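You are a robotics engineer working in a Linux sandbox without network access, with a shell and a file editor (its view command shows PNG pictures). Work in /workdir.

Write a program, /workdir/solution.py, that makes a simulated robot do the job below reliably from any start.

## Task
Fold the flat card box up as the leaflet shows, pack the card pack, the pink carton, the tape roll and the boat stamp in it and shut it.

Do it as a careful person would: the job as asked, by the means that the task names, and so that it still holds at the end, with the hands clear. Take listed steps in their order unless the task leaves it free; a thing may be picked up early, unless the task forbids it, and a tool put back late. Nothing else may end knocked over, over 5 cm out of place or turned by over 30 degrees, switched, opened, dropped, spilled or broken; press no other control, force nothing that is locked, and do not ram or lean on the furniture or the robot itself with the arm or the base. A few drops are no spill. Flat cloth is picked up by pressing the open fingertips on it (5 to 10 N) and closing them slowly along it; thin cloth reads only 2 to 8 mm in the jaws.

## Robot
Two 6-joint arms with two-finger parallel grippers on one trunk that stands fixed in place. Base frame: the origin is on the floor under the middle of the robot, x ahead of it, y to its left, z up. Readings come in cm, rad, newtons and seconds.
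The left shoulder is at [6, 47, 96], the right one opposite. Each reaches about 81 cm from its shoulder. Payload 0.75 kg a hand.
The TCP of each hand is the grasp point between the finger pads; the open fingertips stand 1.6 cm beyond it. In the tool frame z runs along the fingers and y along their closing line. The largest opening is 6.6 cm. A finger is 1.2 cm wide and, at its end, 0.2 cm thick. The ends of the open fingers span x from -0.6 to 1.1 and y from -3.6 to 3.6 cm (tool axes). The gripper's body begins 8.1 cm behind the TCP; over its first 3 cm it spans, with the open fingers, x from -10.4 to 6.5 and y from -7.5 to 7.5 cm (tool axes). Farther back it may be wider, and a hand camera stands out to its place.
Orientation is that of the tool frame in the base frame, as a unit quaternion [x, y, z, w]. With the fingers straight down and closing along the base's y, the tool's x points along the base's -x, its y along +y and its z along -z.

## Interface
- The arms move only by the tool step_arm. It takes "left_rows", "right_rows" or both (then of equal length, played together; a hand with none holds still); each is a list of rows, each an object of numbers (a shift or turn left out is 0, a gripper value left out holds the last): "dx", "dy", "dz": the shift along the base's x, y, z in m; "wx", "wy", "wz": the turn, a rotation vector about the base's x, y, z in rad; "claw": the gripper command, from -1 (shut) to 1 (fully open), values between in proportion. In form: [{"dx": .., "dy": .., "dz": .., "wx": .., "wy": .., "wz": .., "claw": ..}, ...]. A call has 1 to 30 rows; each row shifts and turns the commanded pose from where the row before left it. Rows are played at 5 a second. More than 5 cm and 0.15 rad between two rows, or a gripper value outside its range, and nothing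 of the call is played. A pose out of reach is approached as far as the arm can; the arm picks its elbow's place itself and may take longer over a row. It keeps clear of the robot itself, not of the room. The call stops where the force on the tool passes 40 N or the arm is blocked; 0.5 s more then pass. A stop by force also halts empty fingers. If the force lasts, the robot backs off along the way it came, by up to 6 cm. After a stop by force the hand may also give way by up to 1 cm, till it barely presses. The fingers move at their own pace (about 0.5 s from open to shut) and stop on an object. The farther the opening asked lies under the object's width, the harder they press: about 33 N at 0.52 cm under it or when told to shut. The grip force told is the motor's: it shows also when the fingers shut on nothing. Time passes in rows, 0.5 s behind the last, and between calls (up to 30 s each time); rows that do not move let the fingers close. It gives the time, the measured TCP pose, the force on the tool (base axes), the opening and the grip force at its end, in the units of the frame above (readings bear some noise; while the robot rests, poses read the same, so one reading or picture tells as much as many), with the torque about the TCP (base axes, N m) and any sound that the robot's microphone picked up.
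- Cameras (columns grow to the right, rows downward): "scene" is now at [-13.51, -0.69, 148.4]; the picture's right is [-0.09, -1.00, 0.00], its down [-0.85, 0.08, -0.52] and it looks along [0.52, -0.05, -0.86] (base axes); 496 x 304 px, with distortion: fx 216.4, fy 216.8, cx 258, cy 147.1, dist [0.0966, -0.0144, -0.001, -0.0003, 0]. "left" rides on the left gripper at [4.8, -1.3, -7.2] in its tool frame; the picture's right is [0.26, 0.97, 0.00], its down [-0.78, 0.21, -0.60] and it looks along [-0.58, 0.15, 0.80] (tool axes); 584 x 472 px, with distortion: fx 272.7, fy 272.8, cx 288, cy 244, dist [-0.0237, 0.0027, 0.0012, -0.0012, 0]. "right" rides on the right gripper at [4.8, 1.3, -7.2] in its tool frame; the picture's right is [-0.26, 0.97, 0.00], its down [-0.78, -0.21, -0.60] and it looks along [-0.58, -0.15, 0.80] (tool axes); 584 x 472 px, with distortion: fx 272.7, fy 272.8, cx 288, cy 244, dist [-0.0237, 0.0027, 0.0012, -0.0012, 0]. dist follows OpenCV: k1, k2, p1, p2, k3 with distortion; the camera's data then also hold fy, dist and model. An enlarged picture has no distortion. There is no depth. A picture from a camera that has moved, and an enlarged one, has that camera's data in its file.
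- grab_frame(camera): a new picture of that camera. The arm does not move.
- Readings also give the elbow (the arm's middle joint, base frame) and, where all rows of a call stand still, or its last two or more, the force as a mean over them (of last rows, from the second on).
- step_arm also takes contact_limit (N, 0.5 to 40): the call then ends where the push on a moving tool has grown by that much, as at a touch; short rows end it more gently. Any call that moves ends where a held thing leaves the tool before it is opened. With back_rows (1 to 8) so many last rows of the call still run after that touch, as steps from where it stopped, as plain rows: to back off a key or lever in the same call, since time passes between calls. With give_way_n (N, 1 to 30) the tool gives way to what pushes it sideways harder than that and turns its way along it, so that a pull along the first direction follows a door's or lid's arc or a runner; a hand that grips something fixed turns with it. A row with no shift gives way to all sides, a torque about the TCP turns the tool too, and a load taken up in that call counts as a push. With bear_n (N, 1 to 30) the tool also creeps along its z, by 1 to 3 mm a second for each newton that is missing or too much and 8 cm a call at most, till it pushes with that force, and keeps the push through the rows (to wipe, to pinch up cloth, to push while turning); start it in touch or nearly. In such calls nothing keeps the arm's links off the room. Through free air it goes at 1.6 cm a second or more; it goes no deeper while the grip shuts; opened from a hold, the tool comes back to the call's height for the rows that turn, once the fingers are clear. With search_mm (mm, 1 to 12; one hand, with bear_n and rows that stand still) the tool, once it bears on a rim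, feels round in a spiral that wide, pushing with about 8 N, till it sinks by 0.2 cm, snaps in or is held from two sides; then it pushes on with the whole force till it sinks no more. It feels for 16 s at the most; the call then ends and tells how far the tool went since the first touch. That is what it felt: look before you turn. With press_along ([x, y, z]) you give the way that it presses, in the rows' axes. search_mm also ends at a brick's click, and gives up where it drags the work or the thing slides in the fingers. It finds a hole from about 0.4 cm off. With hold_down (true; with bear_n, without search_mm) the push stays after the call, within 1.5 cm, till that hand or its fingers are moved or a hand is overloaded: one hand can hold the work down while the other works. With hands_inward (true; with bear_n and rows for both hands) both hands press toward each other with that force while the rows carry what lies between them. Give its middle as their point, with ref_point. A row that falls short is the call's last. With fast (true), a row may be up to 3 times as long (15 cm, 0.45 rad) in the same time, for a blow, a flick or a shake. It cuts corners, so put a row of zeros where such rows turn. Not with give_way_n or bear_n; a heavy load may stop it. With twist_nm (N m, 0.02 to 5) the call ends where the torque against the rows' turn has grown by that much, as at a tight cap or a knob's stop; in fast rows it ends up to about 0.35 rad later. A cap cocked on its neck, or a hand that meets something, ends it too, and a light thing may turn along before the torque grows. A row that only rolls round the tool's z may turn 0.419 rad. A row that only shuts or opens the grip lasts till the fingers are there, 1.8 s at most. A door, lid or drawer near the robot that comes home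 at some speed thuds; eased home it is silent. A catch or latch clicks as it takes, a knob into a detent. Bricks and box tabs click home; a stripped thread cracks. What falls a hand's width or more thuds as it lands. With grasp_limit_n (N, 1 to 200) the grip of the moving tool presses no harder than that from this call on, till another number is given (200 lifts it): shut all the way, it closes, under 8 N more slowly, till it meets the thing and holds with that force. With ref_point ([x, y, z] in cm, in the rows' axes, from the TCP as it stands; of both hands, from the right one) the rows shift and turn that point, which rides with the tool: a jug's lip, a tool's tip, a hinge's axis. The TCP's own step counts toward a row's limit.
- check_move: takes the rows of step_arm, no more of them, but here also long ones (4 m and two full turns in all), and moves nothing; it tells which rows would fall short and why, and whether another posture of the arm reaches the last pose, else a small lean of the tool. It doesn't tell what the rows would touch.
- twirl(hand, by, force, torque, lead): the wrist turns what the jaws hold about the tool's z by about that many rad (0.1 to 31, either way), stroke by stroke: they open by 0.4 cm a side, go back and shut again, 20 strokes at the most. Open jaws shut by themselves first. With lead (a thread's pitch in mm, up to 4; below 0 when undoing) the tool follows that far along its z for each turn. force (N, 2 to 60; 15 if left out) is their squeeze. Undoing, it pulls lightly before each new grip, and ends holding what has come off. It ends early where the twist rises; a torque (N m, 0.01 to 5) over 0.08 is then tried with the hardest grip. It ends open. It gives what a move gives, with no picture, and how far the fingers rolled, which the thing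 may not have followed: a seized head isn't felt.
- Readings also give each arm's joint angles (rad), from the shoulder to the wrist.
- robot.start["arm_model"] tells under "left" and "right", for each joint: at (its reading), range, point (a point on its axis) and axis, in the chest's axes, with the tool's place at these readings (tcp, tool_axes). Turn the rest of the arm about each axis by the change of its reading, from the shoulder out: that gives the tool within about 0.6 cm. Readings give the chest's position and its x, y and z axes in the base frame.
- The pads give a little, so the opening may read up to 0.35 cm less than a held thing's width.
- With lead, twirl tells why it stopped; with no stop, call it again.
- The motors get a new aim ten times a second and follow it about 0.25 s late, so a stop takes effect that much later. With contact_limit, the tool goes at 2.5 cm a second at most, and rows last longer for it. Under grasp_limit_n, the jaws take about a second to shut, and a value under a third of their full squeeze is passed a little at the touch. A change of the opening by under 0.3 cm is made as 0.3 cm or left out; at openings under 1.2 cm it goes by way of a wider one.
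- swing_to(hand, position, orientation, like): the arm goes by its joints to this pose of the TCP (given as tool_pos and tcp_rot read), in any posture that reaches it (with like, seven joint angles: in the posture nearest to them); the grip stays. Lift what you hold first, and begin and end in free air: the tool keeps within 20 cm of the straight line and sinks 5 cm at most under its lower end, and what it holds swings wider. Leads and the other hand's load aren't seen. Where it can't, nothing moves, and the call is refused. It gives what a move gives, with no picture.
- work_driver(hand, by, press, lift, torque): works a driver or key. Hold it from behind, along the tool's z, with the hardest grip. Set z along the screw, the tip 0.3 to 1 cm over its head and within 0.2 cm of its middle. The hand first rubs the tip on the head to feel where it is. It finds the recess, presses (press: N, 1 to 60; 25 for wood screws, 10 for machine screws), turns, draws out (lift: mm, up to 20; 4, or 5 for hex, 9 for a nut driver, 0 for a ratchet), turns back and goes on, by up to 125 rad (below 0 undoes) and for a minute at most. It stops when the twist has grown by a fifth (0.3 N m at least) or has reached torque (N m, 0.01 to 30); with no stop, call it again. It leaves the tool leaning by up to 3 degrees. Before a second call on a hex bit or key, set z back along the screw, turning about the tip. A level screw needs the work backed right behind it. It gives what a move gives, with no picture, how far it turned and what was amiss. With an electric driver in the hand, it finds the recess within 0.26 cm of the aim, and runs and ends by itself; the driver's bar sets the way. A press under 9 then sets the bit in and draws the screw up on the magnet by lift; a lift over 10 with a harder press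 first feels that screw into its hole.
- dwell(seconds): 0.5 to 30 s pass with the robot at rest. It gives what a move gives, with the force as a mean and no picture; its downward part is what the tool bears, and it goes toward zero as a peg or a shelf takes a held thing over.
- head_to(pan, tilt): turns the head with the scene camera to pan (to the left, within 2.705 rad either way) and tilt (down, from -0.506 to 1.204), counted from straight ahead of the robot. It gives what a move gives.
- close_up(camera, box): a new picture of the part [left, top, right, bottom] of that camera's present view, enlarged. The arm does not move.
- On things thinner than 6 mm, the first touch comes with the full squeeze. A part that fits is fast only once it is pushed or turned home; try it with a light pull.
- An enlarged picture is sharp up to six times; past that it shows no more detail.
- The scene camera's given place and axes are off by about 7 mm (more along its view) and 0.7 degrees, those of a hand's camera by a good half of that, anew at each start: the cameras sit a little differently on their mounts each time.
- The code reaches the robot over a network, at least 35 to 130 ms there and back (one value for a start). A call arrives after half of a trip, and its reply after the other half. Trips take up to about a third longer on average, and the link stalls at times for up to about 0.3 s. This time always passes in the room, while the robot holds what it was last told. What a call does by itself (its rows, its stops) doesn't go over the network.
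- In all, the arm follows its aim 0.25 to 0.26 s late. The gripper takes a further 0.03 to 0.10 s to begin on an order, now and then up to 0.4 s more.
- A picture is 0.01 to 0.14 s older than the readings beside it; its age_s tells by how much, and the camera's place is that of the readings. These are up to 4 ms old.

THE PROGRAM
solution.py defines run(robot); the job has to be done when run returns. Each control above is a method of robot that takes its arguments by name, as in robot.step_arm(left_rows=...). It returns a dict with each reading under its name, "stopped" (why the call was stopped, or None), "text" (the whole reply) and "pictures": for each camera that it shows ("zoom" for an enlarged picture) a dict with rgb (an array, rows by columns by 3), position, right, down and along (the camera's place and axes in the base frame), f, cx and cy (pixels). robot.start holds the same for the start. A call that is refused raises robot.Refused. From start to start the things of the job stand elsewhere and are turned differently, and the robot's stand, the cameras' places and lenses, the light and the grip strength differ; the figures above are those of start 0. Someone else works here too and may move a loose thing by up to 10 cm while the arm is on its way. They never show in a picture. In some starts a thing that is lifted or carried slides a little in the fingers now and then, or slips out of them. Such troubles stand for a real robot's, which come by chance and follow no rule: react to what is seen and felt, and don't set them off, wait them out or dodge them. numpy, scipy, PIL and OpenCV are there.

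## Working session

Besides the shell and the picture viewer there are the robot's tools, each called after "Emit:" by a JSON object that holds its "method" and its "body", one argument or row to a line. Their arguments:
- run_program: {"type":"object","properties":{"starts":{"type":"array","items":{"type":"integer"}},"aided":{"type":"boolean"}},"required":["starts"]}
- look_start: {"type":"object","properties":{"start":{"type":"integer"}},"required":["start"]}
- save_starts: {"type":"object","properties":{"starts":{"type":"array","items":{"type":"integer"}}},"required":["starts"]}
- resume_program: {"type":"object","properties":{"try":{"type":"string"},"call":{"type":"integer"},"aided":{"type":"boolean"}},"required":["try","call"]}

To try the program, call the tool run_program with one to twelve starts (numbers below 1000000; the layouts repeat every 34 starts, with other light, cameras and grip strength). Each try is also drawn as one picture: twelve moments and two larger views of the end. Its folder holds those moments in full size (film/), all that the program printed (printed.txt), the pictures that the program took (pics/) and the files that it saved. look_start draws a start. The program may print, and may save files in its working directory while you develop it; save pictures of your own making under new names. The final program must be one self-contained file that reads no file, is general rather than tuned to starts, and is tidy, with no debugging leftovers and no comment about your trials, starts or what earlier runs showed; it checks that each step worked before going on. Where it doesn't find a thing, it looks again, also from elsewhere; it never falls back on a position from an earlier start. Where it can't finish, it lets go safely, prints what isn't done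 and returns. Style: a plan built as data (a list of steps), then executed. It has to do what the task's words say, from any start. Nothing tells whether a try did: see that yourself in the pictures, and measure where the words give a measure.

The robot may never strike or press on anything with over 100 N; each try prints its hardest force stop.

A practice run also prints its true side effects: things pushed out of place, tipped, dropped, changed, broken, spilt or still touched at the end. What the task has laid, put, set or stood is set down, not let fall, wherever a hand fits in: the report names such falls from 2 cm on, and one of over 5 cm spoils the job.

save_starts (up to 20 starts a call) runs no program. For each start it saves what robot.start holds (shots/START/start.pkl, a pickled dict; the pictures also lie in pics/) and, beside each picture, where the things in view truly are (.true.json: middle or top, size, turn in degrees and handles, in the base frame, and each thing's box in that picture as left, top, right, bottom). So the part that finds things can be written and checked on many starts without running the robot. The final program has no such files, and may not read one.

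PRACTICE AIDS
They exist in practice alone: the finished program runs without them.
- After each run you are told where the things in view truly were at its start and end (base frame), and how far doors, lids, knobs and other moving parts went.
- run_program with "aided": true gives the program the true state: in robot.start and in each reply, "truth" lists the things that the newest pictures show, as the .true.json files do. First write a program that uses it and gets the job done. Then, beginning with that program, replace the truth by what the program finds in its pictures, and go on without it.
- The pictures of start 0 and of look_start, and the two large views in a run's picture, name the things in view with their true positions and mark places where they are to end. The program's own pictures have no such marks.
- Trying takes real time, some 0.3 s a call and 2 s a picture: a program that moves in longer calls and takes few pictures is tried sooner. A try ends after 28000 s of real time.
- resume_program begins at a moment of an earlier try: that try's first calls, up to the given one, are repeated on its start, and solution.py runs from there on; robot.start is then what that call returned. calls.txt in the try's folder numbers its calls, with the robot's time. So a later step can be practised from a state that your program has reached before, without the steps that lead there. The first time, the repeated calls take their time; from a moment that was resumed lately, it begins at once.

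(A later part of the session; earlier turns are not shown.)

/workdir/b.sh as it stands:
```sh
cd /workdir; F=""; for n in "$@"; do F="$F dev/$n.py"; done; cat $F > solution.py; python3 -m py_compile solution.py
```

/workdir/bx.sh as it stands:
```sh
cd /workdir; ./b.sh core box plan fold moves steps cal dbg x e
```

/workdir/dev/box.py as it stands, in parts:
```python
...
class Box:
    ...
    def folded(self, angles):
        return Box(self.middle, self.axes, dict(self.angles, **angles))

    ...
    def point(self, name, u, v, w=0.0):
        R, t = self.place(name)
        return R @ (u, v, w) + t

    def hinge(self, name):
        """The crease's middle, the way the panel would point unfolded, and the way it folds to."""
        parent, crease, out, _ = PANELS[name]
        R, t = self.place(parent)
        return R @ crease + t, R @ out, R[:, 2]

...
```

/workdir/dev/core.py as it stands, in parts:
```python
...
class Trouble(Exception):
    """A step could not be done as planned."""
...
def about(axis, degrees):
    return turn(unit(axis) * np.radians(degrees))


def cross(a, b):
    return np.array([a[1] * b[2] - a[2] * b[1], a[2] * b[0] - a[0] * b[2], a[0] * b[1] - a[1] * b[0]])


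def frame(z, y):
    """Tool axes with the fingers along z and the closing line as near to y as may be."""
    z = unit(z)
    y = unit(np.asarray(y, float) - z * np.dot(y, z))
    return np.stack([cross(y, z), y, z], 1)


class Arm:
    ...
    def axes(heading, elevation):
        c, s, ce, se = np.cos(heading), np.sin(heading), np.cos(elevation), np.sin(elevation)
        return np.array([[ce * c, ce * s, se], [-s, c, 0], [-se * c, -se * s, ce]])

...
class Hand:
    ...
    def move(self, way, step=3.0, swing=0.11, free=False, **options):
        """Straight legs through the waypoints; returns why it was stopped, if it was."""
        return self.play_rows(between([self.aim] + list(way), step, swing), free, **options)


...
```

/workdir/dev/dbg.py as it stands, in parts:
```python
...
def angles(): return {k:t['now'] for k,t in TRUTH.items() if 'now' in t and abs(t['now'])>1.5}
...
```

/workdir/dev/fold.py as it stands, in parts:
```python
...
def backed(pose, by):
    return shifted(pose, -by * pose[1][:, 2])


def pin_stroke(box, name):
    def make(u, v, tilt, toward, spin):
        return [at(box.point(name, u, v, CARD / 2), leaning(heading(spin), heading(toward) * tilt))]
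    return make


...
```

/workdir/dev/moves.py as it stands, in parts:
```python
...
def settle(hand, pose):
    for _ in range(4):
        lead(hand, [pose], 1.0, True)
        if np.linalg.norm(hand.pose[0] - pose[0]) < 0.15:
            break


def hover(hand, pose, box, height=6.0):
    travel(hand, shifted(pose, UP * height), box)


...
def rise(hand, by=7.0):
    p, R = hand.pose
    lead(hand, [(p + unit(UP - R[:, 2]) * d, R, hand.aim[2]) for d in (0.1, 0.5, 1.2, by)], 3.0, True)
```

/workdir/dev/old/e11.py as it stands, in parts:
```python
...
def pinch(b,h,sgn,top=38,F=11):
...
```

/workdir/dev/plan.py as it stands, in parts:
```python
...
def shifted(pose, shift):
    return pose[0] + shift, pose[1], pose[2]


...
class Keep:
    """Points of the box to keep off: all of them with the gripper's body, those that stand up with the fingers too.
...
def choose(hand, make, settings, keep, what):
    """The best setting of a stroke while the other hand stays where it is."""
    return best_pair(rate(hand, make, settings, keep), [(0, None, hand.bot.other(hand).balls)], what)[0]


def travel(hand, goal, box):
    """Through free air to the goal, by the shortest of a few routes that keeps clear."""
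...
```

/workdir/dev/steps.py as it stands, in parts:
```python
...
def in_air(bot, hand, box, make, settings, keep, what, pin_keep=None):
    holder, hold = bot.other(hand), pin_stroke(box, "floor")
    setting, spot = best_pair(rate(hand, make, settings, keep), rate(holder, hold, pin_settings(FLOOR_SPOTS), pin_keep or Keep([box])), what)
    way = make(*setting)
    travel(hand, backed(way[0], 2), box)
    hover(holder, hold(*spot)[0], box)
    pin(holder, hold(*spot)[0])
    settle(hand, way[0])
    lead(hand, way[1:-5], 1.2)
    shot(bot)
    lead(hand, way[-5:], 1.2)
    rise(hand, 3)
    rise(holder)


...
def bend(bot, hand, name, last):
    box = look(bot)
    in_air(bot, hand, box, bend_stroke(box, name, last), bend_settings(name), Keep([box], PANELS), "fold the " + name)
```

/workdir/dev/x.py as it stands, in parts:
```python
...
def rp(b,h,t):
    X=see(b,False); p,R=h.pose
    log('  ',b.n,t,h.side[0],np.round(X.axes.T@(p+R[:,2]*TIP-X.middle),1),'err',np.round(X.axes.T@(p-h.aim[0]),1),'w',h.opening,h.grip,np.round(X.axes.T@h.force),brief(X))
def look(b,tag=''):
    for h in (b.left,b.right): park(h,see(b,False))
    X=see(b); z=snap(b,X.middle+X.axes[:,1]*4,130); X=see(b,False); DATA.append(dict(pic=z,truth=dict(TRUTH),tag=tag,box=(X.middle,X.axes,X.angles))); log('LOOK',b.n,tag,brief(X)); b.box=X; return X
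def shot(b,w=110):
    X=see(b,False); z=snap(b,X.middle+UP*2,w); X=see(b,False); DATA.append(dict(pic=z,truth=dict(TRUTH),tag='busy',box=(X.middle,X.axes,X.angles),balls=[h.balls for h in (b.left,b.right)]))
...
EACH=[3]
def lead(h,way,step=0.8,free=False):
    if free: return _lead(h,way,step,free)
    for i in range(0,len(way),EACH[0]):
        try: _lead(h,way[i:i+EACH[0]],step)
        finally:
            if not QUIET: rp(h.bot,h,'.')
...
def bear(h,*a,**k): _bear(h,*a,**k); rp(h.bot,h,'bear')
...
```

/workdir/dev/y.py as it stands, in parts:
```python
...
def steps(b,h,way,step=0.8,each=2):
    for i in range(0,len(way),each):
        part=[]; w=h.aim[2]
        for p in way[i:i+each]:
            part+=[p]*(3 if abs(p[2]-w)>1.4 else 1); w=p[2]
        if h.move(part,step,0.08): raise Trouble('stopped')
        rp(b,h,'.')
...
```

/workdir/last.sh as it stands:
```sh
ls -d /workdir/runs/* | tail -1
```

Emit:
{"method": "resume_program", "body": {
  "try": "046_start1",
  "call": 399,
  "aided": true
}}

```text
start 1: the program ran to its end; ended at 685 s after 30 calls; force stops 0; side effects: none; picture: runs/047_start1/film.png
truly, at the start (base frame, cm): flat card box middle [37.4, 11.7, 74.1], turned -44.0 degrees; card pack middle [59.2, -4.0, 75.7], turned -43.0 degrees; flat card box inside top [37.5, 11.8, 74.3], turned -44.0 degrees; pink carton middle [65.4, -10.5, 75.7], turned -54.0 degrees; tape roll middle [52.0, -10.2, 75.7], turned 133.0 degrees; boat stamp middle [57.8, -16.4, 75.7], turned -37.0 degrees; flat card box right front ear middle [38.8, -2.3, 74.1], turned to -0.0 degrees (shut 90.0, open 0.0); flat card box left front ear middle [23.4, 12.8, 74.1], turned to -0.0 degrees (shut 90.0, open 0.0); flat card box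 front wall middle [31.3, 5.4, 74.1], turned to -0.0 degrees (shut 90.0, open 0.0); flat card box wall top middle [29.5, 3.6, 74.1], turned to -0.0 degrees (shut 90.0, open 0.0); flat card box inner wall middle [27.8, 1.9, 74.1], turned to 0.0 degrees (shut 90.0, open 0.0); flat card box left side middle [29.7, 19.3, 74.1], turned to 0.0 degrees (shut 90.0, open 0.0); flat card box left back ear middle [35.8, 25.5, 74.1], turned to 0.0 degrees (shut 90.0, open 0.0); flat card box right side middle [45.2, 4.2, 74.1], turned to 0.0 degrees (shut 90.0, open 0.0); flat card box back wall middle [43.6, 18.0, 74.1], turned to -0.0 degrees (shut 90.0, open 0.0); goods board middle [58.0, -10.0, 74.4], turned -47.0 degrees
truly, at the end (base frame, cm): flat card box middle [35.4, 2.2, 74.1], turned -18.0 degrees; card pack middle [59.2, -4.0, 75.7], turned -43.0 degrees; flat card box inside top [35.4, 2.4, 74.3], turned -18.0 degrees; pink carton middle [65.4, -10.5, 75.7], turned -54.0 degrees; tape roll middle [52.0, -10.2, 75.7], turned 133.0 degrees; boat stamp middle [57.8, -16.4, 75.7], turned -37.0 degrees; flat card box lid flap middle [41.5, 21.2, 86.5], turned to -1.4 degrees (shut 90.0, open 0.0); flat card box left lid wing middle [30.6, 19.3, 81.0], turned to 1.1 degrees (shut 90.0, open 0.0); flat card box wall top middle [33.4, -3.8, 78.5], turned to 77.3 degrees (shut 90.0, open 0.0); flat card box lid middle [39.9, 16.1, 80.8], turned to 18.7 degrees (shut 90.0, open 0.0); striped hand towel middle [29.0, 66.1, 75.7], its own corners [[32.5, 55.5, 74.3], [21.1, 64.1, 74.1], [29.4, 71.5, 79.1], [36.8, 68.2, 74.1]], 36% lying open; flat card box front wall middle [33.3, -4.1, 76.3], turned to 89.5 degrees (shut 90.0, open 0.0); flat card box inner wall middle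 [33.5, -3.4, 76.5], turned to 101.5 degrees (shut 90.0, open 0.0); flat card box left front ear middle [27.7, -1.9, 76.4], turned to 89.5 degrees (shut 90.0, open 0.0); flat card box right side middle [43.6, -0.5, 76.3], turned to 88.8 degrees (shut 90.0, open 0.0); flat card box left back ear middle [31.4, 10.3, 76.3], turned to 88.3 degrees (shut 90.0, open 0.0)
truly, parts that move: flat card box right front ear turns from 90 (shut) to 0 (open) degrees: -0 at the start, -0 to -0 on the way, -0 at the end; flat card box left front ear turns from 90 (shut) to 0 (open) degrees: -0 at the start, -0 to 89.5 on the way, 89.5 at the end; flat card box front wall turns from 90 (shut) to 0 (open) degrees: -0 at the start, -0 to 90.6 on the way, 89.5 at the end; flat card box wall top turns from 90 (shut) to 0 (open) degrees: -0 at the start, -0 to 82.1 on the way, 77.3 at the end; flat card box inner wall turns from 90 (shut) to 0 (open) degrees: 0 at the start, 0 to 109.4 on the way, 101.5 at the end; flat card box left side turns from 90 (shut) to 0 (open) degrees: 0 at the start, 0 to 88.8 on the way, 88.7 at the end; flat card box left back ear turns from 90 (shut) to 0 (open) degrees: 0 at the start, 0 to 91.5 on the way, 88.3 at the end; flat card box right side turns from 90 (shut) to 0 (open) degrees: 0 at the start, 0 to 88.8 on the way, 88.8 at the end
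```

```bash
cd /workdir; cat $(./last.sh)/log.txt | cut -c1-220 | sed 's/rs:8. rfe:9. rbe:9. ls:8. lfe:9.//; s/fw:89 wt:82 iw:97//'
```

```text
LOOK 5  [11.89 23.45] yaw -18 z 74.1 tilt 0   lbe:77
   chose raise the back wall [0.34 0.06 0.  ] ((30, 1), (-3, 0, -1))
   13 . r [-0.1 -6.5  2.2] err [-0.1  0.3  0.2] w 0.84 23.8 [-0. -1.  5.] [12.26 23.24] yaw -18 z 74.2 tilt 1 fw:90 wt:82 iw:98  lbe:77
   14 . r [-0.1 -6.5  2.1] err [0.1 0.3 0. ] w 0.84 24.6 [ 6.  6. -9.] [11.94 23.59] yaw -18 z 76.5 tilt 21 fw:90 wt:82 iw:98  lbe:77
   16 . l [-3.4 19.7 -0.1] err [-0.1 -0.1  0.1] w 5.5 0.0 [1. 2. 2.] [11.96 23.62] yaw -18 z 76.6 tilt 21 fw:90 wt:82 iw:98  lbe:77
   17 . r [-0.1 -6.4  2.2] err [0.1 0.4 0.2] w 0.86 24.2 [ -5. -10.   4.] [12.54 23.43] yaw -18 z 74.7 tilt 4 fw:91 wt:82 iw:98 bw:14 lid:11  lbe:77
   18 . l [-3.5 15.8 10.2] err [ 0.2  0.7 -0.3] w 0.25 24.2 [ 0.  1. -8.] [12.59 23.7 ] yaw -18 z 75.0 tilt 7 fw:91 wt:82 iw:98 bw:22 lid:36  lbe:77
   19 . l [-3.5  8.7 13.7] err [ 0.1  0.6 -0. ] w 0.32 24.1 [-8.  7. -2.] [12.47 23.77] yaw -18 z 74.8 tilt 5 fw:91 wt:80 iw:100 bw:22 lid:31  lbe:87
   20 . l [-3.5  5.7 13.9] err [ 0.1  0.6 -0.1] w 0.29 23.9 [-8.  9. -2.] [12.46 23.77] yaw -18 z 74.7 tilt 4 fw:91 wt:80 iw:101 bw:74 lid:28  lbe:88
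   22 . l [-3.5 13.6 12.4] err [-0.1  0.3 -0.1] w 0.21 24.2 [ 8. -2. -5.] [12.49 23.52] yaw -18 z 74.6 tilt 3 fw:91 wt:79 iw:101 bw:50 lid:15  lbe:88
   23 . l [-3.5 16.2 10.9] err [-0.   0.   0.1] w 3.02 0.1 [ 1. -1.  2.] [12.46 23.41] yaw -18 z 74.4 tilt 2 fw:90 wt:78 iw:102 bw:32 lid:17  lbe:88
   24 . l [-3.6 20.6 16.5] err [-0.1 -0.   0.2] w 3.02 0.1 [ 1. -1. -4.] [12.44 23.39] yaw -18 z 74.4 tilt 1 fw:90 wt:78 iw:102 bw:32 lid:18  lbe:88
   25 . r [ 2.4 -6.7  6.4] err [0.1 0.2 0.1] w 2.06 0.1 [ 1.  1. -5.] [12.45 23.42] yaw -18 z 74.1 tilt 0 fw:90 wt:77 iw:102 bw:29 lid:19  lbe:88
LOOK 30  [12.45 23.43] yaw -18 z 74.1 tilt 0 fw:90 wt:77 iw:102 bw:29 lid:19  lbe:88
end 30
```

```bash
cd /workdir; cat > dev/e.py <<'E'
START=1
def P(x,y): return np.array([x,y,74.14])
GUESS.update(ls=89,rs=89,lbe=88,rbe=91,lfe=90,rfe=90,fw=89,wt=82,iw=97,bw=29,lid=19)
def job(b):
    L,H=b.left,b.right; SKIP[0]=1; EACH[0]=2
    bend(b,L,'right lid wing',130)
    bend(b,L,'left lid wing',130)
    bend(b,L,'lid flap',110)
    look(b)
E
./bx.sh; tail -3 runs/047_start1/calls.txt
cat > lg.sh <<'E'
cat $(/workdir/last.sh)/log.txt | cut -c1-240 | sed -E "s/ (rs|ls|rfe|lfe|rbe|lbe|fw):(8[6-9]|9[0-3])//g; s/ wt:(7[6-9]|8.) iw:(9.|10[0-3])//; s/ z 74.[12] tilt [01] / /"
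E
chmod +x lg.sh
```

```text
427 684.3 s step_arm
428 684.4 s grab_frame
429 684.5 s close_up
```

Emit:
{"method": "resume_program", "body": {
  "try": "047_start1",
  "call": 428,
  "aided": true
}}

```text
start 1: the program ran to its end; ended at 834 s after 75 calls; force stops 0; side effects: none; picture: runs/048_start1/film.png
truly, at the start (base frame, cm): flat card box middle [37.4, 11.7, 74.1], turned -44.0 degrees; card pack middle [59.2, -4.0, 75.7], turned -43.0 degrees; flat card box inside top [37.5, 11.8, 74.3], turned -44.0 degrees; pink carton middle [65.4, -10.5, 75.7], turned -54.0 degrees; tape roll middle [52.0, -10.2, 75.7], turned 133.0 degrees; boat stamp middle [57.8, -16.4, 75.7], turned -37.0 degrees; flat card box right front ear middle [38.8, -2.3, 74.1], turned to -0.0 degrees (shut 90.0, open 0.0); flat card box left front ear middle [23.4, 12.8, 74.1], turned to -0.0 degrees (shut 90.0, open 0.0); flat card box front wall middle [31.3, 5.4, 74.1], turned to -0.0 degrees (shut 90.0, open 0.0); flat card box wall top middle [29.5, 3.6, 74.1], turned to -0.0 degrees (shut 90.0, open 0.0); flat card box inner wall middle [27.8, 1.9, 74.1], turned to 0.0 degrees (shut 90.0, open 0.0); flat card box left side middle [29.7, 19.3, 74.1], turned to 0.0 degrees (shut 90.0, open 0.0); flat card box left back ear middle [35.8, 25.5, 74.1], turned to 0.0 degrees (shut 90.0, open 0.0); flat card box right side middle [45.2, 4.2, 74.1], turned to 0.0 degrees (shut 90.0, open 0.0); flat card box back wall middle [43.6, 18.0, 74.1], turned to -0.0 degrees (shut 90.0, open 0.0); goods board middle [58.0, -10.0, 74.4], turned -47.0 degrees
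truly, at the end (base frame, cm): flat card box middle [35.2, 1.9, 74.1], turned -18.0 degrees; card pack middle [59.2, -4.0, 75.7], turned -43.0 degrees; flat card box inside top [35.3, 2.1, 74.3], turned -18.0 degrees; pink carton middle [65.4, -10.5, 75.7], turned -54.0 degrees; tape roll middle [52.0, -10.2, 75.7], turned 133.0 degrees; boat stamp middle [57.8, -16.4, 75.7], turned -37.0 degrees; flat card box lid flap middle [41.7, 21.2, 84.7], turned to 53.2 degrees (shut 90.0, open 0.0); flat card box left lid wing middle [31.5, 18.9, 80.5], turned to 63.5 degrees (shut 90.0, open 0.0); flat card box wall top middle [33.2, -4.1, 78.5], turned to 77.3 degrees (shut 90.0, open 0.0); striped hand towel middle [29.0, 66.1, 75.7], its own corners [[32.5, 55.5, 74.3], [21.1, 64.1, 74.1], [29.4, 71.5, 79.1], [36.8, 68.2, 74.1]], 36% lying open; flat card box lid middle [40.2, 16.7, 79.2], turned to 21.9 degrees (shut 90.0, open 0.0); flat card box front wall middle [33.1, -4.4, 76.3], turned to 89.5 degrees (shut 90.0, open 0.0); flat card box inner wall middle [33.4, -3.8, 76.5], turned to 101.5 degrees (shut 90.0, open 0.0); flat card box left front ear middle [27.6, -2.2, 76.4], turned to 89.5 degrees (shut 90.0, open 0.0); flat card box right side middle [43.5, -0.8, 76.3], turned to 88.7 degrees (shut 90.0, open 0.0); flat card box right lid wing middle [48.4, 13.3, 80.5], turned to 63.8 degrees (shut 90.0, open 0.0)
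truly, parts that move: flat card box right front ear turns from 90 (shut) to 0 (open) degrees: -0 at the start, -0 to -0 on the way, -0 at the end; flat card box left front ear turns from 90 (shut) to 0 (open) degrees: -0 at the start, -0 to 89.5 on the way, 89.5 at the end; flat card box front wall turns from 90 (shut) to 0 (open) degrees: -0 at the start, -0 to 90.6 on the way, 89.5 at the end; flat card box wall top turns from 90 (shut) to 0 (open) degrees: -0 at the start, -0 to 82.1 on the way, 77.3 at the end; flat card box inner wall turns from 90 (shut) to 0 (open) degrees: 0 at the start, 0 to 102.3 on the way, 101.5 at the end; flat card box left side turns from 90 (shut) to 0 (open) degrees: 0 at the start, 0 to 88.8 on the way, 88.6 at the end; flat card box left back ear turns from 90 (shut) to 0 (open) degrees: 0 at the start, 0 to 88.3 on the way, 88.2 at the end; flat card box right side turns from 90 (shut) to 0 (open) degrees: 0 at the start, 0 to 88.8 on the way, 88.7 at the end
```

```bash
cd /workdir; ./lg.sh
```

```text
LOOK 5  [12.45 23.43] yaw -18 bw:29 lid:19
   chose fold the right lid wing [0.53 0.1  0.  ] ((-1.7, 75, -1, 20), (-3, 2, 15, 225, 45))
   10 bear r [-2.9  1.8  0.2] err [0. 0. 0.] w 0.0 18.1 [ 0.  1. 23.] [12.5  23.39] yaw -18 bw:29 lid:19
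   15 . l [10.1 16.   7.7] err [ 0.1  0.5 -0.2] w 0.21 24.0 [16.  0.  0.] [12.59 23.37] yaw -18 bw:24 lid:24
   16 . l [ 9.8 14.2  9.3] err [ 0.2  0.4 -0.1] w 0.21 24.5 [18. -3. -2.] [12.61 23.35] yaw -18 bw:30 lid:24 rlw:35
   17 . l [ 8.8 12.6 10.4] err [ 0.1  0.4 -0.1] w 0.21 24.0 [16. -5. -3.] [12.63 23.33] yaw -18 bw:36 lid:24 rlw:73
   18 . l [ 7.6 11.7 10.9] err [ 0.1  0.4 -0. ] w 0.21 24.2 [12. -4. -2.] [12.63 23.33] yaw -18 bw:41 lid:24 flap:-5 rlw:109
   19 . l [ 7.3 11.7 10.9] err [ 0.2  0.7 -0.1] w 0.21 24.0 [10. -3. -3.] [12.63 23.33] yaw -18 bw:44 lid:21 flap:-14 rlw:124
   21 . l [ 8.3 12.4 10.6] err [ 0.2  0.6 -0.1] w 0.21 23.5 [-9.  4.  1.] [12.59 23.34] yaw -18 bw:39 lid:20 flap:-3 rlw:91
   22 . l [ 8.8 12.5 10.2] err [ 0.   0.2 -0.1] w 1.99 0.0 [-8.  3.  2.] [12.65 23.32] yaw -18 bw:32 lid:22 flap:-3 rlw:67
   23 . l [ 9.2 14.2 16. ] err [-0.   0.1 -0. ] w 1.99 0.1 [ 2. -1. -4.] [12.65 23.32] yaw -18 bw:31 lid:22 flap:-3 rlw:64
LOOK 29  [12.44 23.46] yaw -18 bw:30 lid:20 flap:-3 rlw:64
   chose fold the left lid wing [0.31 0.1  0.  ] ((1.7, -75, -1, 20), (-3, 2, 15, 225, 45))
   37 bear r [-2.7  1.9  0.3] err [0. 0. 0.] w 0.0 18.5 [ 2.  7. 17.] [12.39 23.45] yaw -18 bw:30 lid:20 flap:-3 rlw:64
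   40 . l [-9.9 15.3  8.1] err [ 0.  -0.1 -0.1] w 0.21 24.3 [-5.  2.  4.] [12.4  23.42] yaw -18 bw:30 lid:21 flap:-3 rlw:64
   41 . l [-9.6 13.3  9.9] err [-0.1 -0.4  0.2] w 0.21 24.1 [-2. -2. -5.] [12.44 23.42] yaw -18 bw:41 lid:16 flap:-3 rlw:64 llw:35
   42 . l [-8.7 12.  10.4] err [-0.  -0.1 -0.2] w 0.21 23.4 [-5.  5.  1.] [12.44 23.42] yaw -18 bw:38 lid:24 flap:-3 rlw:64 llw:73
   43 . l [-7.5 11.  10.8] err [-0.  -0.1 -0.3] w 0.21 23.9 [-6.  4. -0.] [12.44 23.42] yaw -18 bw:42 lid:26 flap:-3 rlw:64 llw:109
   44 . l [-7.1 11.1 10.8] err [-0.1  0.3 -0.3] w 0.23 23.8 [-10.   8.   4.] [12.44 23.42] yaw -18 bw:45 lid:22 flap:-12 rlw:64 llw:123
   46 . l [-8.1 11.5 10.9] err [-0. -0.  0.] w 0.21 23.9 [10. -4. -6.] [12.44 23.42] yaw -18 bw:46 lid:16 flap:-3 rlw:64 llw:90
   47 . l [-8.7 11.9 10.8] err [-0.  -0.3  0.3] w 1.99 0.2 [ 6. -3. -3.] [12.44 23.42] yaw -18 bw:35 lid:18 flap:-3 rlw:64 llw:68
   48 . l [-9.2 13.4 16.7] err [-0.1 -0.3  0.4] w 1.99 0.0 [ 2. -3. -5.] [12.45 23.42] yaw -18 bw:31 lid:18 flap:-3 rlw:64 llw:64
LOOK 54  [12.08 23.6 ] yaw -18 bw:30 lid:18 flap:-3 rlw:64 llw:64
   chose fold the lid flap [0.2  0.15 0.  ] ((-3, 0, -1, -20), (3, 0, 15, 270, 45))
   59 bear r [ 3.  -0.3  0.3] err [0. 0. 0.] w 0.0 18.6 [ 1.  2. 24.] [12.09 23.6 ] yaw -18 bw:30 lid:18 flap:-3 rlw:64 llw:64
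   61 . l [-3.1 19.7 12.6] err [-0.1 -0.  -0.1] w 0.21 24.2 [1. 1. 3.] [12.12 23.57] yaw -18 bw:30 lid:19 flap:-3 rlw:64 llw:64
   62 . l [-3.1 19.5 12.3] err [-0.  -0.4  0.4] w 0.21 24.0 [-1. -2. -3.] [12.17 23.56] yaw -18 bw:23 lid:24 flap:23 rlw:64 llw:64
   63 . l [-3.1 19.9 10.8] err [ 0.1 -0.2  0.2] w 0.21 23.9 [-7.  3.  2.] [12.21 23.56] yaw -18 bw:14 lid:26 flap:56 rlw:64 llw:64
   64 . l [-3.1 20.   8.9] err [ 0.1 -0.1  0.1] w 0.21 23.8 [-6.  4.  3.] [12.21 23.56] yaw -18 bw:8 lid:26 flap:90 rlw:64 llw:64
   65 . l [-3.1 20.2  7.8] err [ 0.1 -0.   0. ] w 0.21 23.6 [-4.  5.  4.] [12.21 23.56] yaw -18 bw:5 lid:26 flap:106 rlw:64 llw:64
   67 . l [-3.1 19.8 10.1] err [ 0.1 -0.2  0.3] w 0.21 24.0 [ 8. -4. -2.] [12.23 23.54] yaw -18 bw:13 lid:25 flap:73 rlw:64 llw:64
   68 . l [-3.1 19.7 10.9] err [ 0.1 -0.4  0.3] w 1.99 0.1 [ 8. -4. -3.] [12.23 23.54] yaw -18 bw:16 lid:22 flap:53 rlw:64 llw:64
   69 . l [-3.1 19.  16.9] err [ 0.1 -0.2  0.3] w 1.99 0.1 [ 2.  1. -5.] [12.23 23.55] yaw -18 bw:16 lid:22 flap:53 rlw:64 llw:64
LOOK 75  [12.13 23.58] yaw -18 bw:16 lid:22 flap:53 rlw:64 llw:64
end 75
```

```bash
cd /workdir; cat >> dev/fold.py <<'E'


def pinch_stroke(box, name):
    """One finger lies behind the lid, the other on the rim of a wing or the flap: shutting, they crease it sharply."""
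    def make(along, skew, flip, behind, lid):
        def pose(angle, wider, raised=1.0):
            c, out, normal = box.folded({key: box.angles[key] + raised * lid / 2 for key in ("back wall", "lid")}).hinge(name)
            axis = cross(out, normal)
            back = c + axis * along - out * behind - normal * CARD / 2
            span = c + axis * along + about(axis, angle) @ (out * 3.45 - normal * CARD / 2) - back
            F = about(axis, -max(0, np.degrees(np.arctan2(span @ out, span @ normal)) - 8 * np.cos(np.radians(skew))))
            R, width = F @ about(normal, skew) @ frame(-out, normal * flip), np.clip(span @ F @ normal + wider, 0, OPEN)
            return at(back - F @ normal * max(0, wider) / 2, R, width, -flip)
        first = box.angles[name]
        last = pose(175, -1)
        return [backed(pose(first, 1.2, 0), 5), pose(first, 1.2, 0), pose(first, 0.6)] + \
               [pose(angle, -0.3) for angle in np.linspace(first + 5, 160, 9)] + [last, last, pose(120, 0.5), backed(pose(120, 0.5, 0.5), 6)]
    return make
E
cat >> dev/steps.py <<'E'


def pinch_settings(name):
    if "wing" in name:
        sign = 1 if "right" in name else -1
        return [(abs(skew - 80) / 100 + lid / 100, (-1.7 * sign, skew * sign, flip, 3.2, lid))
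                for skew in (60, 70, 80, 90) for flip in (1, -1) for lid in (0, 20)]
    return [(abs(skew) / 200 + lid / 100, (along, skew, flip, 3.6, lid))
            for along in (-3, 0, 3) for skew in range(-60, 61, 15) for flip in (1, -1) for lid in (0, 20, 40)]


def crease(bot, hand, name):
    box = look(bot)
    in_air(bot, hand, box, pinch_stroke(box, name), pinch_settings(name), Keep([box], PANELS), "crease the " + name)
E
cat > dev/e.py <<'E'
START=1
def P(x,y): return np.array([x,y,74.14])
GUESS.update(ls=89,rs=89,lbe=88,rbe=91,lfe=90,rfe=90,fw=89,wt=82,iw=97,bw=30,lid=18,rlw=64,llw=64)
def job(b):
    L,H=b.left,b.right; SKIP[0]=1; EACH[0]=2
    crease(b,L,'right lid wing')
    crease(b,L,'left lid wing')
    bend(b,L,'lid flap',125)
    crease(b,L,'lid flap')
    look(b)
E
./bx.sh; sed -n 480,483p runs/048_start1/calls.txt
```

```text
480 791.5 s step_arm
481 791.7 s grab_frame
482 791.8 s close_up
483 795.9 s step_arm
```

Emit:
{"method": "resume_program", "body": {
  "try": "048_start1",
  "call": 481,
  "aided": true
}}

```text
start 1: the program ran to its end; ended at 819 s after 18 calls; force stops 0; side effects: order box is still touched; order box right dust is still touched; picture: runs/049_start1/film.png
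truly, at the start (base frame, cm): flat card box middle [37.4, 11.7, 74.1], turned -44.0 degrees; card pack middle [59.2, -4.0, 75.7], turned -43.0 degrees; flat card box inside top [37.5, 11.8, 74.3], turned -44.0 degrees; pink carton middle [65.4, -10.5, 75.7], turned -54.0 degrees; tape roll middle [52.0, -10.2, 75.7], turned 133.0 degrees; boat stamp middle [57.8, -16.4, 75.7], turned -37.0 degrees; flat card box right front ear middle [38.8, -2.3, 74.1], turned to -0.0 degrees (shut 90.0, open 0.0); flat card box left front ear middle [23.4, 12.8, 74.1], turned to -0.0 degrees (shut 90.0, open 0.0); flat card box front wall middle [31.3, 5.4, 74.1], turned to -0.0 degrees (shut 90.0, open 0.0); flat card box wall top middle [29.5, 3.6, 74.1], turned to -0.0 degrees (shut 90.0, open 0.0); flat card box inner wall middle [27.8, 1.9, 74.1], turned to 0.0 degrees (shut 90.0, open 0.0); flat card box left side middle [29.7, 19.3, 74.1], turned to 0.0 degrees (shut 90.0, open 0.0); flat card box left back ear middle [35.8, 25.5, 74.1], turned to 0.0 degrees (shut 90.0, open 0.0); flat card box right side middle [45.2, 4.2, 74.1], turned to 0.0 degrees (shut 90.0, open 0.0); flat card box back wall middle [43.6, 18.0, 74.1], turned to -0.0 degrees (shut 90.0, open 0.0); goods board middle [58.0, -10.0, 74.4], turned -47.0 degrees
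truly, at the end (base frame, cm): flat card box middle [35.3, 2.0, 74.1], turned -17.0 degrees; card pack middle [59.2, -4.0, 75.7], turned -43.0 degrees; flat card box inside top [35.3, 2.2, 74.3], turned -17.0 degrees; pink carton middle [65.4, -10.5, 75.7], turned -54.0 degrees; tape roll middle [52.0, -10.2, 75.7], turned 133.0 degrees; boat stamp middle [57.8, -16.4, 75.7], turned -37.0 degrees; flat card box right lid wing middle [46.4, 12.4, 82.4], turned to 116.2 degrees (shut 90.0, open 0.0); flat card box left side middle [27.0, 4.6, 76.3], turned to 88.6 degrees (shut 90.0, open 0.0); flat card box left back ear middle [31.2, 10.0, 76.3], turned to 88.3 degrees (shut 90.0, open 0.0); flat card box lid middle [39.5, 15.5, 81.3], turned to 18.8 degrees (shut 90.0, open 0.0); flat card box back wall middle [37.8, 10.1, 75.3], turned to 32.6 degrees (shut 90.0, open 0.0); flat card box inner wall middle [33.5, -3.7, 76.5], turned to 101.5 degrees (shut 90.0, open 0.0); flat card box left front ear middle [27.7, -2.2, 76.4], turned to 89.5 degrees (shut 90.0, open 0.0); flat card box lid flap middle [41.0, 20.3, 87.3], turned to -2.6 degrees (shut 90.0, open 0.0); flat card box front wall middle [33.3, -4.3, 76.3], turned to 89.5 degrees (shut 90.0, open 0.0); flat card box wall top middle [33.4, -4.0, 78.5], turned to 77.3 degrees (shut 90.0, open 0.0)
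truly, parts that move: flat card box right front ear turns from 90 (shut) to 0 (open) degrees: -0 at the start, -0 to -0 on the way, -0 at the end; flat card box left front ear turns from 90 (shut) to 0 (open) degrees: -0 at the start, -0 to 89.5 on the way, 89.5 at the end; flat card box front wall turns from 90 (shut) to 0 (open) degrees: -0 at the start, -0 to 89.5 on the way, 89.5 at the end; flat card box wall top turns from 90 (shut) to 0 (open) degrees: -0 at the start, -0 to 77.3 on the way, 77.3 at the end; flat card box inner wall turns from 90 (shut) to 0 (open) degrees: 0 at the start, 0 to 101.5 on the way, 101.5 at the end; flat card box left side turns from 90 (shut) to 0 (open) degrees: 0 at the start, 0 to 88.7 on the way, 88.6 at the end; flat card box left back ear turns from 90 (shut) to 0 (open) degrees: 0 at the start, 0 to 88.3 on the way, 88.3 at the end; flat card box right side turns from 90 (shut) to 0 (open) degrees: 0 at the start, 0 to 88.8 on the way, 88.7 at the end
```

```bash
cd /workdir; ./lg.sh
```

```text
LOOK 5  [12.08 23.6 ] yaw -18 bw:30 lid:18 flap:-3 rlw:64 llw:64
   chose crease the right lid wing [0.16 0.1  0.  ] ((-1.7, 70, -1, 3.2, 0), (-3, 2, 15, 225, 45))
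   12 bear r [-3.1  1.8  0.2] err [0. 0. 0.] w 0.0 18.6 [ 1.  1. 22.] [12.13 23.56] yaw -18 bw:30 lid:18 flap:-3 rlw:64 llw:64
   16 . l [ 7.5 14.4  9. ] err [ 0.1  0.1 -0. ] w 6.57 0.1 [-11.   1.   3.] [12.2  23.56] yaw -18 bw:31 lid:21 flap:-3 rlw:64 llw:64
   17 . l [ 7.1 14.4  9.1] err [0.2 0.2 0. ] w 5.33 12.5 [1. 2. 2.] [12.24 23.52] yaw -17 bw:30 lid:20 flap:-3 rlw:86 llw:64
STOP stopped in row 4 (left hand): the held thing left the tool; the commanded pose is now the measured one
   18 . l [ 6.5 14.6  9. ] err [0. 0. 0.] w 4.07 1.0 [ 2. -0. -1.] [12.24 23.52] yaw -17 bw:33 lid:19 flap:-3 rlw:116 llw:64
end 18
TROUBLE the left hand was stopped
```

```bash
cd /workdir; cat >> dev/moves.py <<'E'


def knead(hand, way):
    """Follow the poses one by one while the jaws work on card that gives way under them."""
    for pose in way:
        for _ in range(3):
            stopped = hand.move([pose, pose], 1.0, 0.08)
            if not stopped:
                break
            if "held thing" not in stopped:
                raise Trouble(f"the {hand.side} hand was stopped")
E
python3 - <<'E'
s=open('/workdir/dev/steps.py').read()
s=s.replace("""    lead(hand, way[1:-5], 1.2)
    shot(bot)
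    lead(hand, way[-5:], 1.2)
""","""    lead(hand, way[1:3], 1.2)
    knead(hand, way[3:-2])
    shot(bot)
    lead(hand, way[-2:], 1.2)
""")
open('/workdir/dev/steps.py','w').write(s)
E
cat >> dev/x.py <<'E'
_knead=knead
def knead(h,way):
    for i in range(0,len(way),EACH[0]):
        try: _knead(h,way[i:i+EACH[0]])
        finally: rp(h.bot,h,'k')
E
./bx.sh
```

```text
(no output)
```

Emit:
{"method": "resume_program", "body": {
  "try": "048_start1",
  "call": 481,
  "aided": true
}}

```text
start 1: the program ran to its end; ended at 958 s after 94 calls; force stops 0; side effects: none; picture: runs/050_start1/film.png
truly, at the start (base frame, cm): flat card box middle [37.4, 11.7, 74.1], turned -44.0 degrees; card pack middle [59.2, -4.0, 75.7], turned -43.0 degrees; flat card box inside top [37.5, 11.8, 74.3], turned -44.0 degrees; pink carton middle [65.4, -10.5, 75.7], turned -54.0 degrees; tape roll middle [52.0, -10.2, 75.7], turned 133.0 degrees; boat stamp middle [57.8, -16.4, 75.7], turned -37.0 degrees; flat card box right front ear middle [38.8, -2.3, 74.1], turned to -0.0 degrees (shut 90.0, open 0.0); flat card box left front ear middle [23.4, 12.8, 74.1], turned to -0.0 degrees (shut 90.0, open 0.0); flat card box front wall middle [31.3, 5.4, 74.1], turned to -0.0 degrees (shut 90.0, open 0.0); flat card box wall top middle [29.5, 3.6, 74.1], turned to -0.0 degrees (shut 90.0, open 0.0); flat card box inner wall middle [27.8, 1.9, 74.1], turned to 0.0 degrees (shut 90.0, open 0.0); flat card box left side middle [29.7, 19.3, 74.1], turned to 0.0 degrees (shut 90.0, open 0.0); flat card box left back ear middle [35.8, 25.5, 74.1], turned to 0.0 degrees (shut 90.0, open 0.0); flat card box right side middle [45.2, 4.2, 74.1], turned to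 0.0 degrees (shut 90.0, open 0.0); flat card box back wall middle [43.6, 18.0, 74.1], turned to -0.0 degrees (shut 90.0, open 0.0); goods board middle [58.0, -10.0, 74.4], turned -47.0 degrees
truly, at the end (base frame, cm): flat card box middle [34.1, 1.7, 74.1], turned -13.0 degrees; card pack middle [59.2, -4.0, 75.7], turned -43.0 degrees; flat card box inside top [34.1, 1.8, 74.3], turned -13.0 degrees; pink carton middle [65.4, -10.5, 75.7], turned -54.0 degrees; tape roll middle [52.0, -10.2, 75.7], turned 133.0 degrees; boat stamp middle [57.8, -16.4, 75.7], turned -37.0 degrees; flat card box lid flap middle [38.6, 21.4, 84.8], turned to 60.2 degrees (shut 90.0, open 0.0); flat card box left lid wing middle [29.6, 17.9, 80.9], turned to 97.0 degrees (shut 90.0, open 0.0); flat card box lid middle [37.5, 16.9, 79.4], turned to 15.4 degrees (shut 90.0, open 0.0); flat card box wall top middle [32.7, -4.5, 78.5], turned to 90.5 degrees (shut 90.0, open 0.0); striped hand towel middle [29.0, 66.1, 75.7], its own corners [[32.5, 55.5, 74.3], [21.1, 64.1, 74.1], [29.4, 71.5, 79.1], [36.8, 68.2, 74.1]], 36% lying open; flat card box front wall middle [32.6, -4.9, 76.3], turned to 89.3 degrees (shut 90.0, open 0.0); flat card box inner wall middle [32.8, -4.2, 76.3], turned to 88.6 degrees (shut 90.0, open 0.0); flat card box right lid wing middle [45.4, 14.3, 80.9], turned to 88.6 degrees (shut 90.0, open 0.0); flat card box right side middle [42.6, -0.3, 76.3], turned to 89.2 degrees (shut 90.0, open 0.0); flat card box left back ear middle [29.4, 9.3, 76.3], turned to 88.2 degrees (shut 90.0, open 0.0)
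truly, parts that move: flat card box right front ear turns from 90 (shut) to 0 (open) degrees: -0 at the start, -0 to -0 on the way, -0 at the end; flat card box left front ear turns from 90 (shut) to 0 (open) degrees: -0 at the start, -0 to 89.6 on the way, 89.5 at the end; flat card box front wall turns from 90 (shut) to 0 (open) degrees: -0 at the start, -0 to 89.5 on the way, 89.3 at the end; flat card box wall top turns from 90 (shut) to 0 (open) degrees: -0 at the start, -0 to 91.2 on the way, 90.5 at the end; flat card box inner wall turns from 90 (shut) to 0 (open) degrees: 0 at the start, 0 to 101.5 on the way, 88.6 at the end; flat card box left side turns from 90 (shut) to 0 (open) degrees: 0 at the start, 0 to 89.2 on the way, 89.2 at the end; flat card box left back ear turns from 90 (shut) to 0 (open) degrees: 0 at the start, 0 to 88.3 on the way, 88.2 at the end; flat card box right side turns from 90 (shut) to 0 (open) degrees: 0 at the start, 0 to 89.2 on the way, 89.2 at the end
```

```bash
cd /workdir; ./lg.sh
```

```text
LOOK 5  [12.08 23.6 ] yaw -18 bw:30 lid:18 flap:-3 rlw:64 llw:64
   chose crease the right lid wing [0.16 0.1  0.  ] ((-1.7, 70, -1, 3.2, 0), (-3, 2, 15, 225, 45))
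   13 bear r [-2.8  2.   0.3] err [0. 0. 0.] w 0.0 18.6 [ 1.  6. 21.] [12.06 23.59] yaw -18 bw:30 lid:18 flap:-3 rlw:64 llw:64
   17 . l [ 7.5 14.5  9. ] err [ 0.1  0.1 -0. ] w 6.57 0.0 [-8.  1.  3.] [12.08 23.57] yaw -18 bw:28 lid:25 flap:-3 rlw:64 llw:64
   19 k l [ 6.9 14.5  9.2] err [0.1 0.1 0.1] w 5.31 14.5 [-11.   2.   3.] [12.08 23.57] yaw -18 bw:29 lid:22 flap:-3 rlw:88 llw:64
STOP stopped in row 3 (left hand): the held thing left the tool; the commanded pose is now the measured one
   22 k l [ 6.6 14.6  9.2] err [0.4 0.3 0.2] w 4.03 0.3 [ 2.  0. -4.] [12.1  23.52] yaw -17 bw:31 lid:20 flap:-3 rlw:115 llw:64
   24 k l [ 6.1 14.9  9. ] err [0.3 0.4 0.2] w 2.9 1.0 [ 3. -1. -3.] [12.13 23.49] yaw -17 bw:29 lid:21 flap:-3 rlw:136 llw:64
   26 k l [ 5.7 15.3  8.6] err [0.3 0.4 0.1] w 1.7 1.1 [ 4.  1. -4.] [12.12 23.47] yaw -17 bw:28 lid:22 flap:-3 rlw:156 llw:64
   28 k l [ 5.7 15.9  7.8] err [ 0.3  0.4 -0.1] w 0.65 23.7 [ 4. -0.  4.] [12.14 23.46] yaw -17 bw:21 lid:27 flap:-3 rlw:172 llw:64
   29 k l [ 5.6 15.9  7.8] err [ 0.3  0.4 -0.1] w 0.65 23.9 [3. 0. 4.] [12.14 23.46] yaw -17 bw:21 lid:27 flap:-3 rlw:172 llw:64
   31 . l [ 8.3 18.4 11.7] err [-0.2  0.4 -1. ] w 4.12 0.1 [-4.  0. -0.] [12.5 23.4] yaw -15 bw:31 lid:27 rlw:89 llw:64
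LOOK 37  [12.1  23.54] yaw -15 bw:30 lid:16 rlw:89 llw:64
   chose crease the left lid wing [0.16 0.1  0.  ] ((1.7, -70, 1, 3.2, 0), (-3, 2, 15, 225, 45))
   42 bear r [-3.   1.7  0.2] err [0. 0. 0.] w 0.0 19.8 [ 1.  0. 23.] [12.16 23.5 ] yaw -15 bw:30 lid:16 rlw:89 llw:64
   46 . l [-7.2 14.7  9. ] err [0.1 0.1 0.1] w 6.59 0.1 [ 4.  1. -5.] [12.24 23.5 ] yaw -14 bw:31 lid:19 rlw:89 llw:64
   48 k l [-6.7 14.8  8.9] err [ 0.2  0.3 -0. ] w 5.38 13.5 [ 4. -0. -0.] [12.27 23.49] yaw -15 bw:29 lid:19 rlw:89 llw:88
STOP stopped in row 3 (left hand): the held thing left the tool; the commanded pose is now the measured one
   51 k l [-6.4 14.3  8.8] err [-0.2 -0.2 -0.1] w 4.09 0.6 [ 3. -0. -4.] [12.27 23.49] yaw -15 bw:30 lid:25 rlw:89 llw:115
   53 k l [-6.1 14.6  8.5] err [-0.4 -0.1 -0.2] w 3.0 0.7 [ 0. -0. -7.] [12.29 23.51] yaw -15 bw:28 lid:23 rlw:89 llw:132
   55 k l [-5.6 14.9  8.2] err [-0.3 -0.1 -0.1] w 1.68 1.5 [-1.  1. -6.] [12.3  23.53] yaw -15 bw:28 lid:21 rlw:89 llw:156
   57 k l [-5.3 15.5  7.6] err [-0.1 -0.2 -0.1] w 0.65 23.8 [ 1. -1.  4.] [12.3  23.53] yaw -15 bw:27 lid:20 rlw:89 llw:172
   58 k l [-5.3 15.5  7.6] err [-0.1 -0.2 -0.1] w 0.65 24.5 [ 1. -1.  2.] [12.3  23.53] yaw -15 bw:27 lid:20 rlw:89 llw:172
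   60 . l [-6.6 18.7 12.4] err [-0.1 -0.   0. ] w 3.97 0.0 [ 5. -2. -5.] [12.5  22.73] yaw -13 bw:31 lid:20 rlw:89 llw:97
LOOK 66  [12.21 22.85] yaw -13 bw:30 lid:17 rlw:89 llw:97
   chose fold the lid flap [0.45 0.25 0.03] ((-3, 15, -1, -20), (0, 0, 30, 270, 0))
   72 bear r [ 0.  -0.1  0.4] err [0. 0. 0.] w 0.0 18.7 [ 5.  9. 20.] [12.15 22.9 ] yaw -13 z 74.4 tilt 2 bw:30 lid:17 rlw:89 llw:97
   76 . l [-3.  20.6 11.5] err [ 0.1 -0.  -0. ] w 0.21 24.2 [-5.  1.  2.] [12.02 22.91] yaw -13 z 74.4 tilt 2 bw:26 lid:17 rlw:89 llw:97
   78 k l [-3.  20.6 11. ] err [-0.1 -0.1 -0.1] w 0.21 23.9 [-6. -0.  1.] [11.89 22.9 ] yaw -13 z 74.3 tilt 1 bw:22 lid:17 flap:32 rlw:89 llw:97
   80 k l [-2.9 20.6  9.6] err [-0.1 -0.1 -0.1] w 0.21 24.6 [-5.  2.  0.] [11.86 22.89] yaw -13 z 74.3 tilt 1 bw:22 lid:17 flap:70 rlw:89 llw:97
   82 k l [-3.1 20.4  7.8] err [-0.1 -0.3 -0. ] w 0.21 24.1 [-6.  2.  2.] [11.84 22.92] yaw -13 z 74.3 tilt 1 bw:22 lid:14 flap:107 rlw:89 llw:97
   84 k l [-3.  20.5  7.8] err [-0.1 -0.2 -0.2] w 0.21 24.1 [ 6. -9. -0.] [11.79 22.93] yaw -13 wt:90 iw:90 bw:22 lid:13 flap:108 rlw:89 llw:97
   86 k l [-3.  20.5  9.8] err [-0.2 -0.3 -0.1] w 0.21 24.3 [ 6. -8.  1.] [11.77 22.91] yaw -13 wt:90 iw:90 bw:22 lid:13 flap:70 rlw:89 llw:97
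   88 . l [-4.3 19.8 15.6] err [ 0.1  0.5 -0.1] w 1.99 0.1 [ 2. -1. -5.] [11.74 22.91] yaw -13 wt:91 iw:90 bw:21 lid:13 flap:60 rlw:89 llw:97
LOOK 94  [11.14 22.92] yaw -13 wt:90 iw:89 bw:22 lid:15 flap:60 rlw:89 llw:97
   none fits left [24, 12, 120, 6, 0, 0, 0]
end 94
TROUBLE there is no room to crease the lid flap
```

```bash
cd /workdir; cat >> dev/fold.py <<'E'


def flap_stroke(box):
    """One finger slides down the lid's back while the other's tip rolls the flap over; then they pinch."""
    def make(along, skew, flip, lid):
        c, out, normal = box.folded({key: box.angles[key] + lid / 2 for key in ("back wall", "lid")}).hinge("lid flap")
        axis = cross(out, normal)
        R = about(normal, skew) @ frame(-out, normal * flip)

        def pose(depth, width):
            return at(c + axis * along - out * depth - normal * 0.25, R, width, -flip)
        first = np.radians(min(box.angles["lid flap"], 90))
        rolled = [pose(-2.8 * np.cos(angle), 2.8 * np.sin(angle) + 0.2) for angle in np.linspace(first, 2.3, 7)]
        ready = shifted(rolled[0], (box.hinge("lid flap")[0] - c) - normal * 0.4)
        return [backed(ready, 5), backed(ready, 1), backed(rolled[0], 0.7)] + rolled + \
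               [pose(3.0, 2.2), pose(4.1, 2.0), pose(4.1, 0), pose(4.1, 0), pose(3.6, 3.5), backed(pose(3.6, 3.5), 7)]
    return make


def shut_stroke(box):
    """The shut fingers push the lid up from behind, over, and down."""
    U, V, W = box.axes.T
    back, lid = box.angles["back wall"], box.angles["lid"]

    def make(u, last, skew, flip):
        def pose(back, lid, off=0.0):
            total = back + lid
            R = about(U, -np.interp(total, [60, 160], [50, last])) @ about(V, skew) @ frame(-W, U * flip)
            v = 10.98 + np.interp(total, [70, 110, 160, 180], [10.3, 7.5, 7.5, 8.5])
            return at(box.folded({"back wall": back, "lid": lid}).point("lid", u, v, -np.interp(total, [60, 120], [0.8, 0.3]) - off), R)
        totals = [total for total in range(50, 171, 10) if total > back + lid + 4] + [176, 181]
        backs = np.interp(totals, [back + lid, 130, 150], [back, 82, 93])
        first = pose(back, lid, 1.2)
        return [backed(first, 6), first] + [pose(b, total - b) for b, total in zip(backs, totals)]
    return make
E
cat >> dev/steps.py <<'E'


FLAP_SETTINGS = [(abs(skew) / 200 + abs(along) / 100 + lid / 100, (along, skew, flip, lid))
                 for along in (-3, 0, 3) for skew in range(-30, 31, 15) for flip in (1, -1) for lid in (0, 10, 20)]


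def crease_flap(bot, hand):
    box = look(bot)
    in_air(bot, hand, box, flap_stroke(box), FLAP_SETTINGS, Keep([box], PANELS), "crease the flap")


SHUT_SETTINGS = [(abs(skew) / 100 + abs(u) / 100 + last / 200, (u, last, skew, flip))
                 for u in (-3, 0) for last in (15, 30) for skew in range(-30, 31, 15) for flip in (1, -1)]


def shut(bot):
    box = look(bot)
    hand, holder, hold = bot.left, bot.right, pin_stroke(box, "floor")
    half = box.folded({"back wall": 85, "lid": 45})
    make = shut_stroke(box)
    setting = choose(hand, make, SHUT_SETTINGS, Keep([box.folded({"back wall": 0, "lid": 0})], PANELS), "shut the lid")
    spots = [(tilt / 300, (u, -2.0, tilt, toward, spin)) for u in (0, 3) for tilt in (30, 40) for toward in range(0, 360, 15) for spin in range(0, 360, 30)]
    spot = choose(holder, hold, spots, Keep([box, half]), "hold the box")
    way = make(*setting)
    travel(hand, way[0], box)
    hover(holder, hold(*spot)[0], box)
    pin(holder, hold(*spot)[0], 25)
    settle(hand, way[0])
    lead(hand, way[1:-6], 1.2)
    shot(bot)
    p, R = holder.pose
    lead(holder, [backed((p, R, 0), d) for d in (0.2, 1, 10)], 3.0, True)
    lead(hand, way[-6:], 0.6)
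    shot(bot)
    bear(hand, 15)
    rise(hand)
E
cat > dev/e.py <<'E'
START=1
def P(x,y): return np.array([x,y,74.14])
GUESS.update(ls=89,rs=89,lbe=88,rbe=91,lfe=90,rfe=90,fw=89,wt=90,iw=89,bw=22,lid=15,rlw=89,llw=97,flap=60)
def job(b):
    L,H=b.left,b.right; SKIP[0]=1; EACH[0]=2
    crease_flap(b,L)
    shut(b)
    look(b)
E
./bx.sh; tail -2 runs/050_start1/calls.txt
```

```text
574 957.8 s grab_frame
575 957.9 s close_up
```

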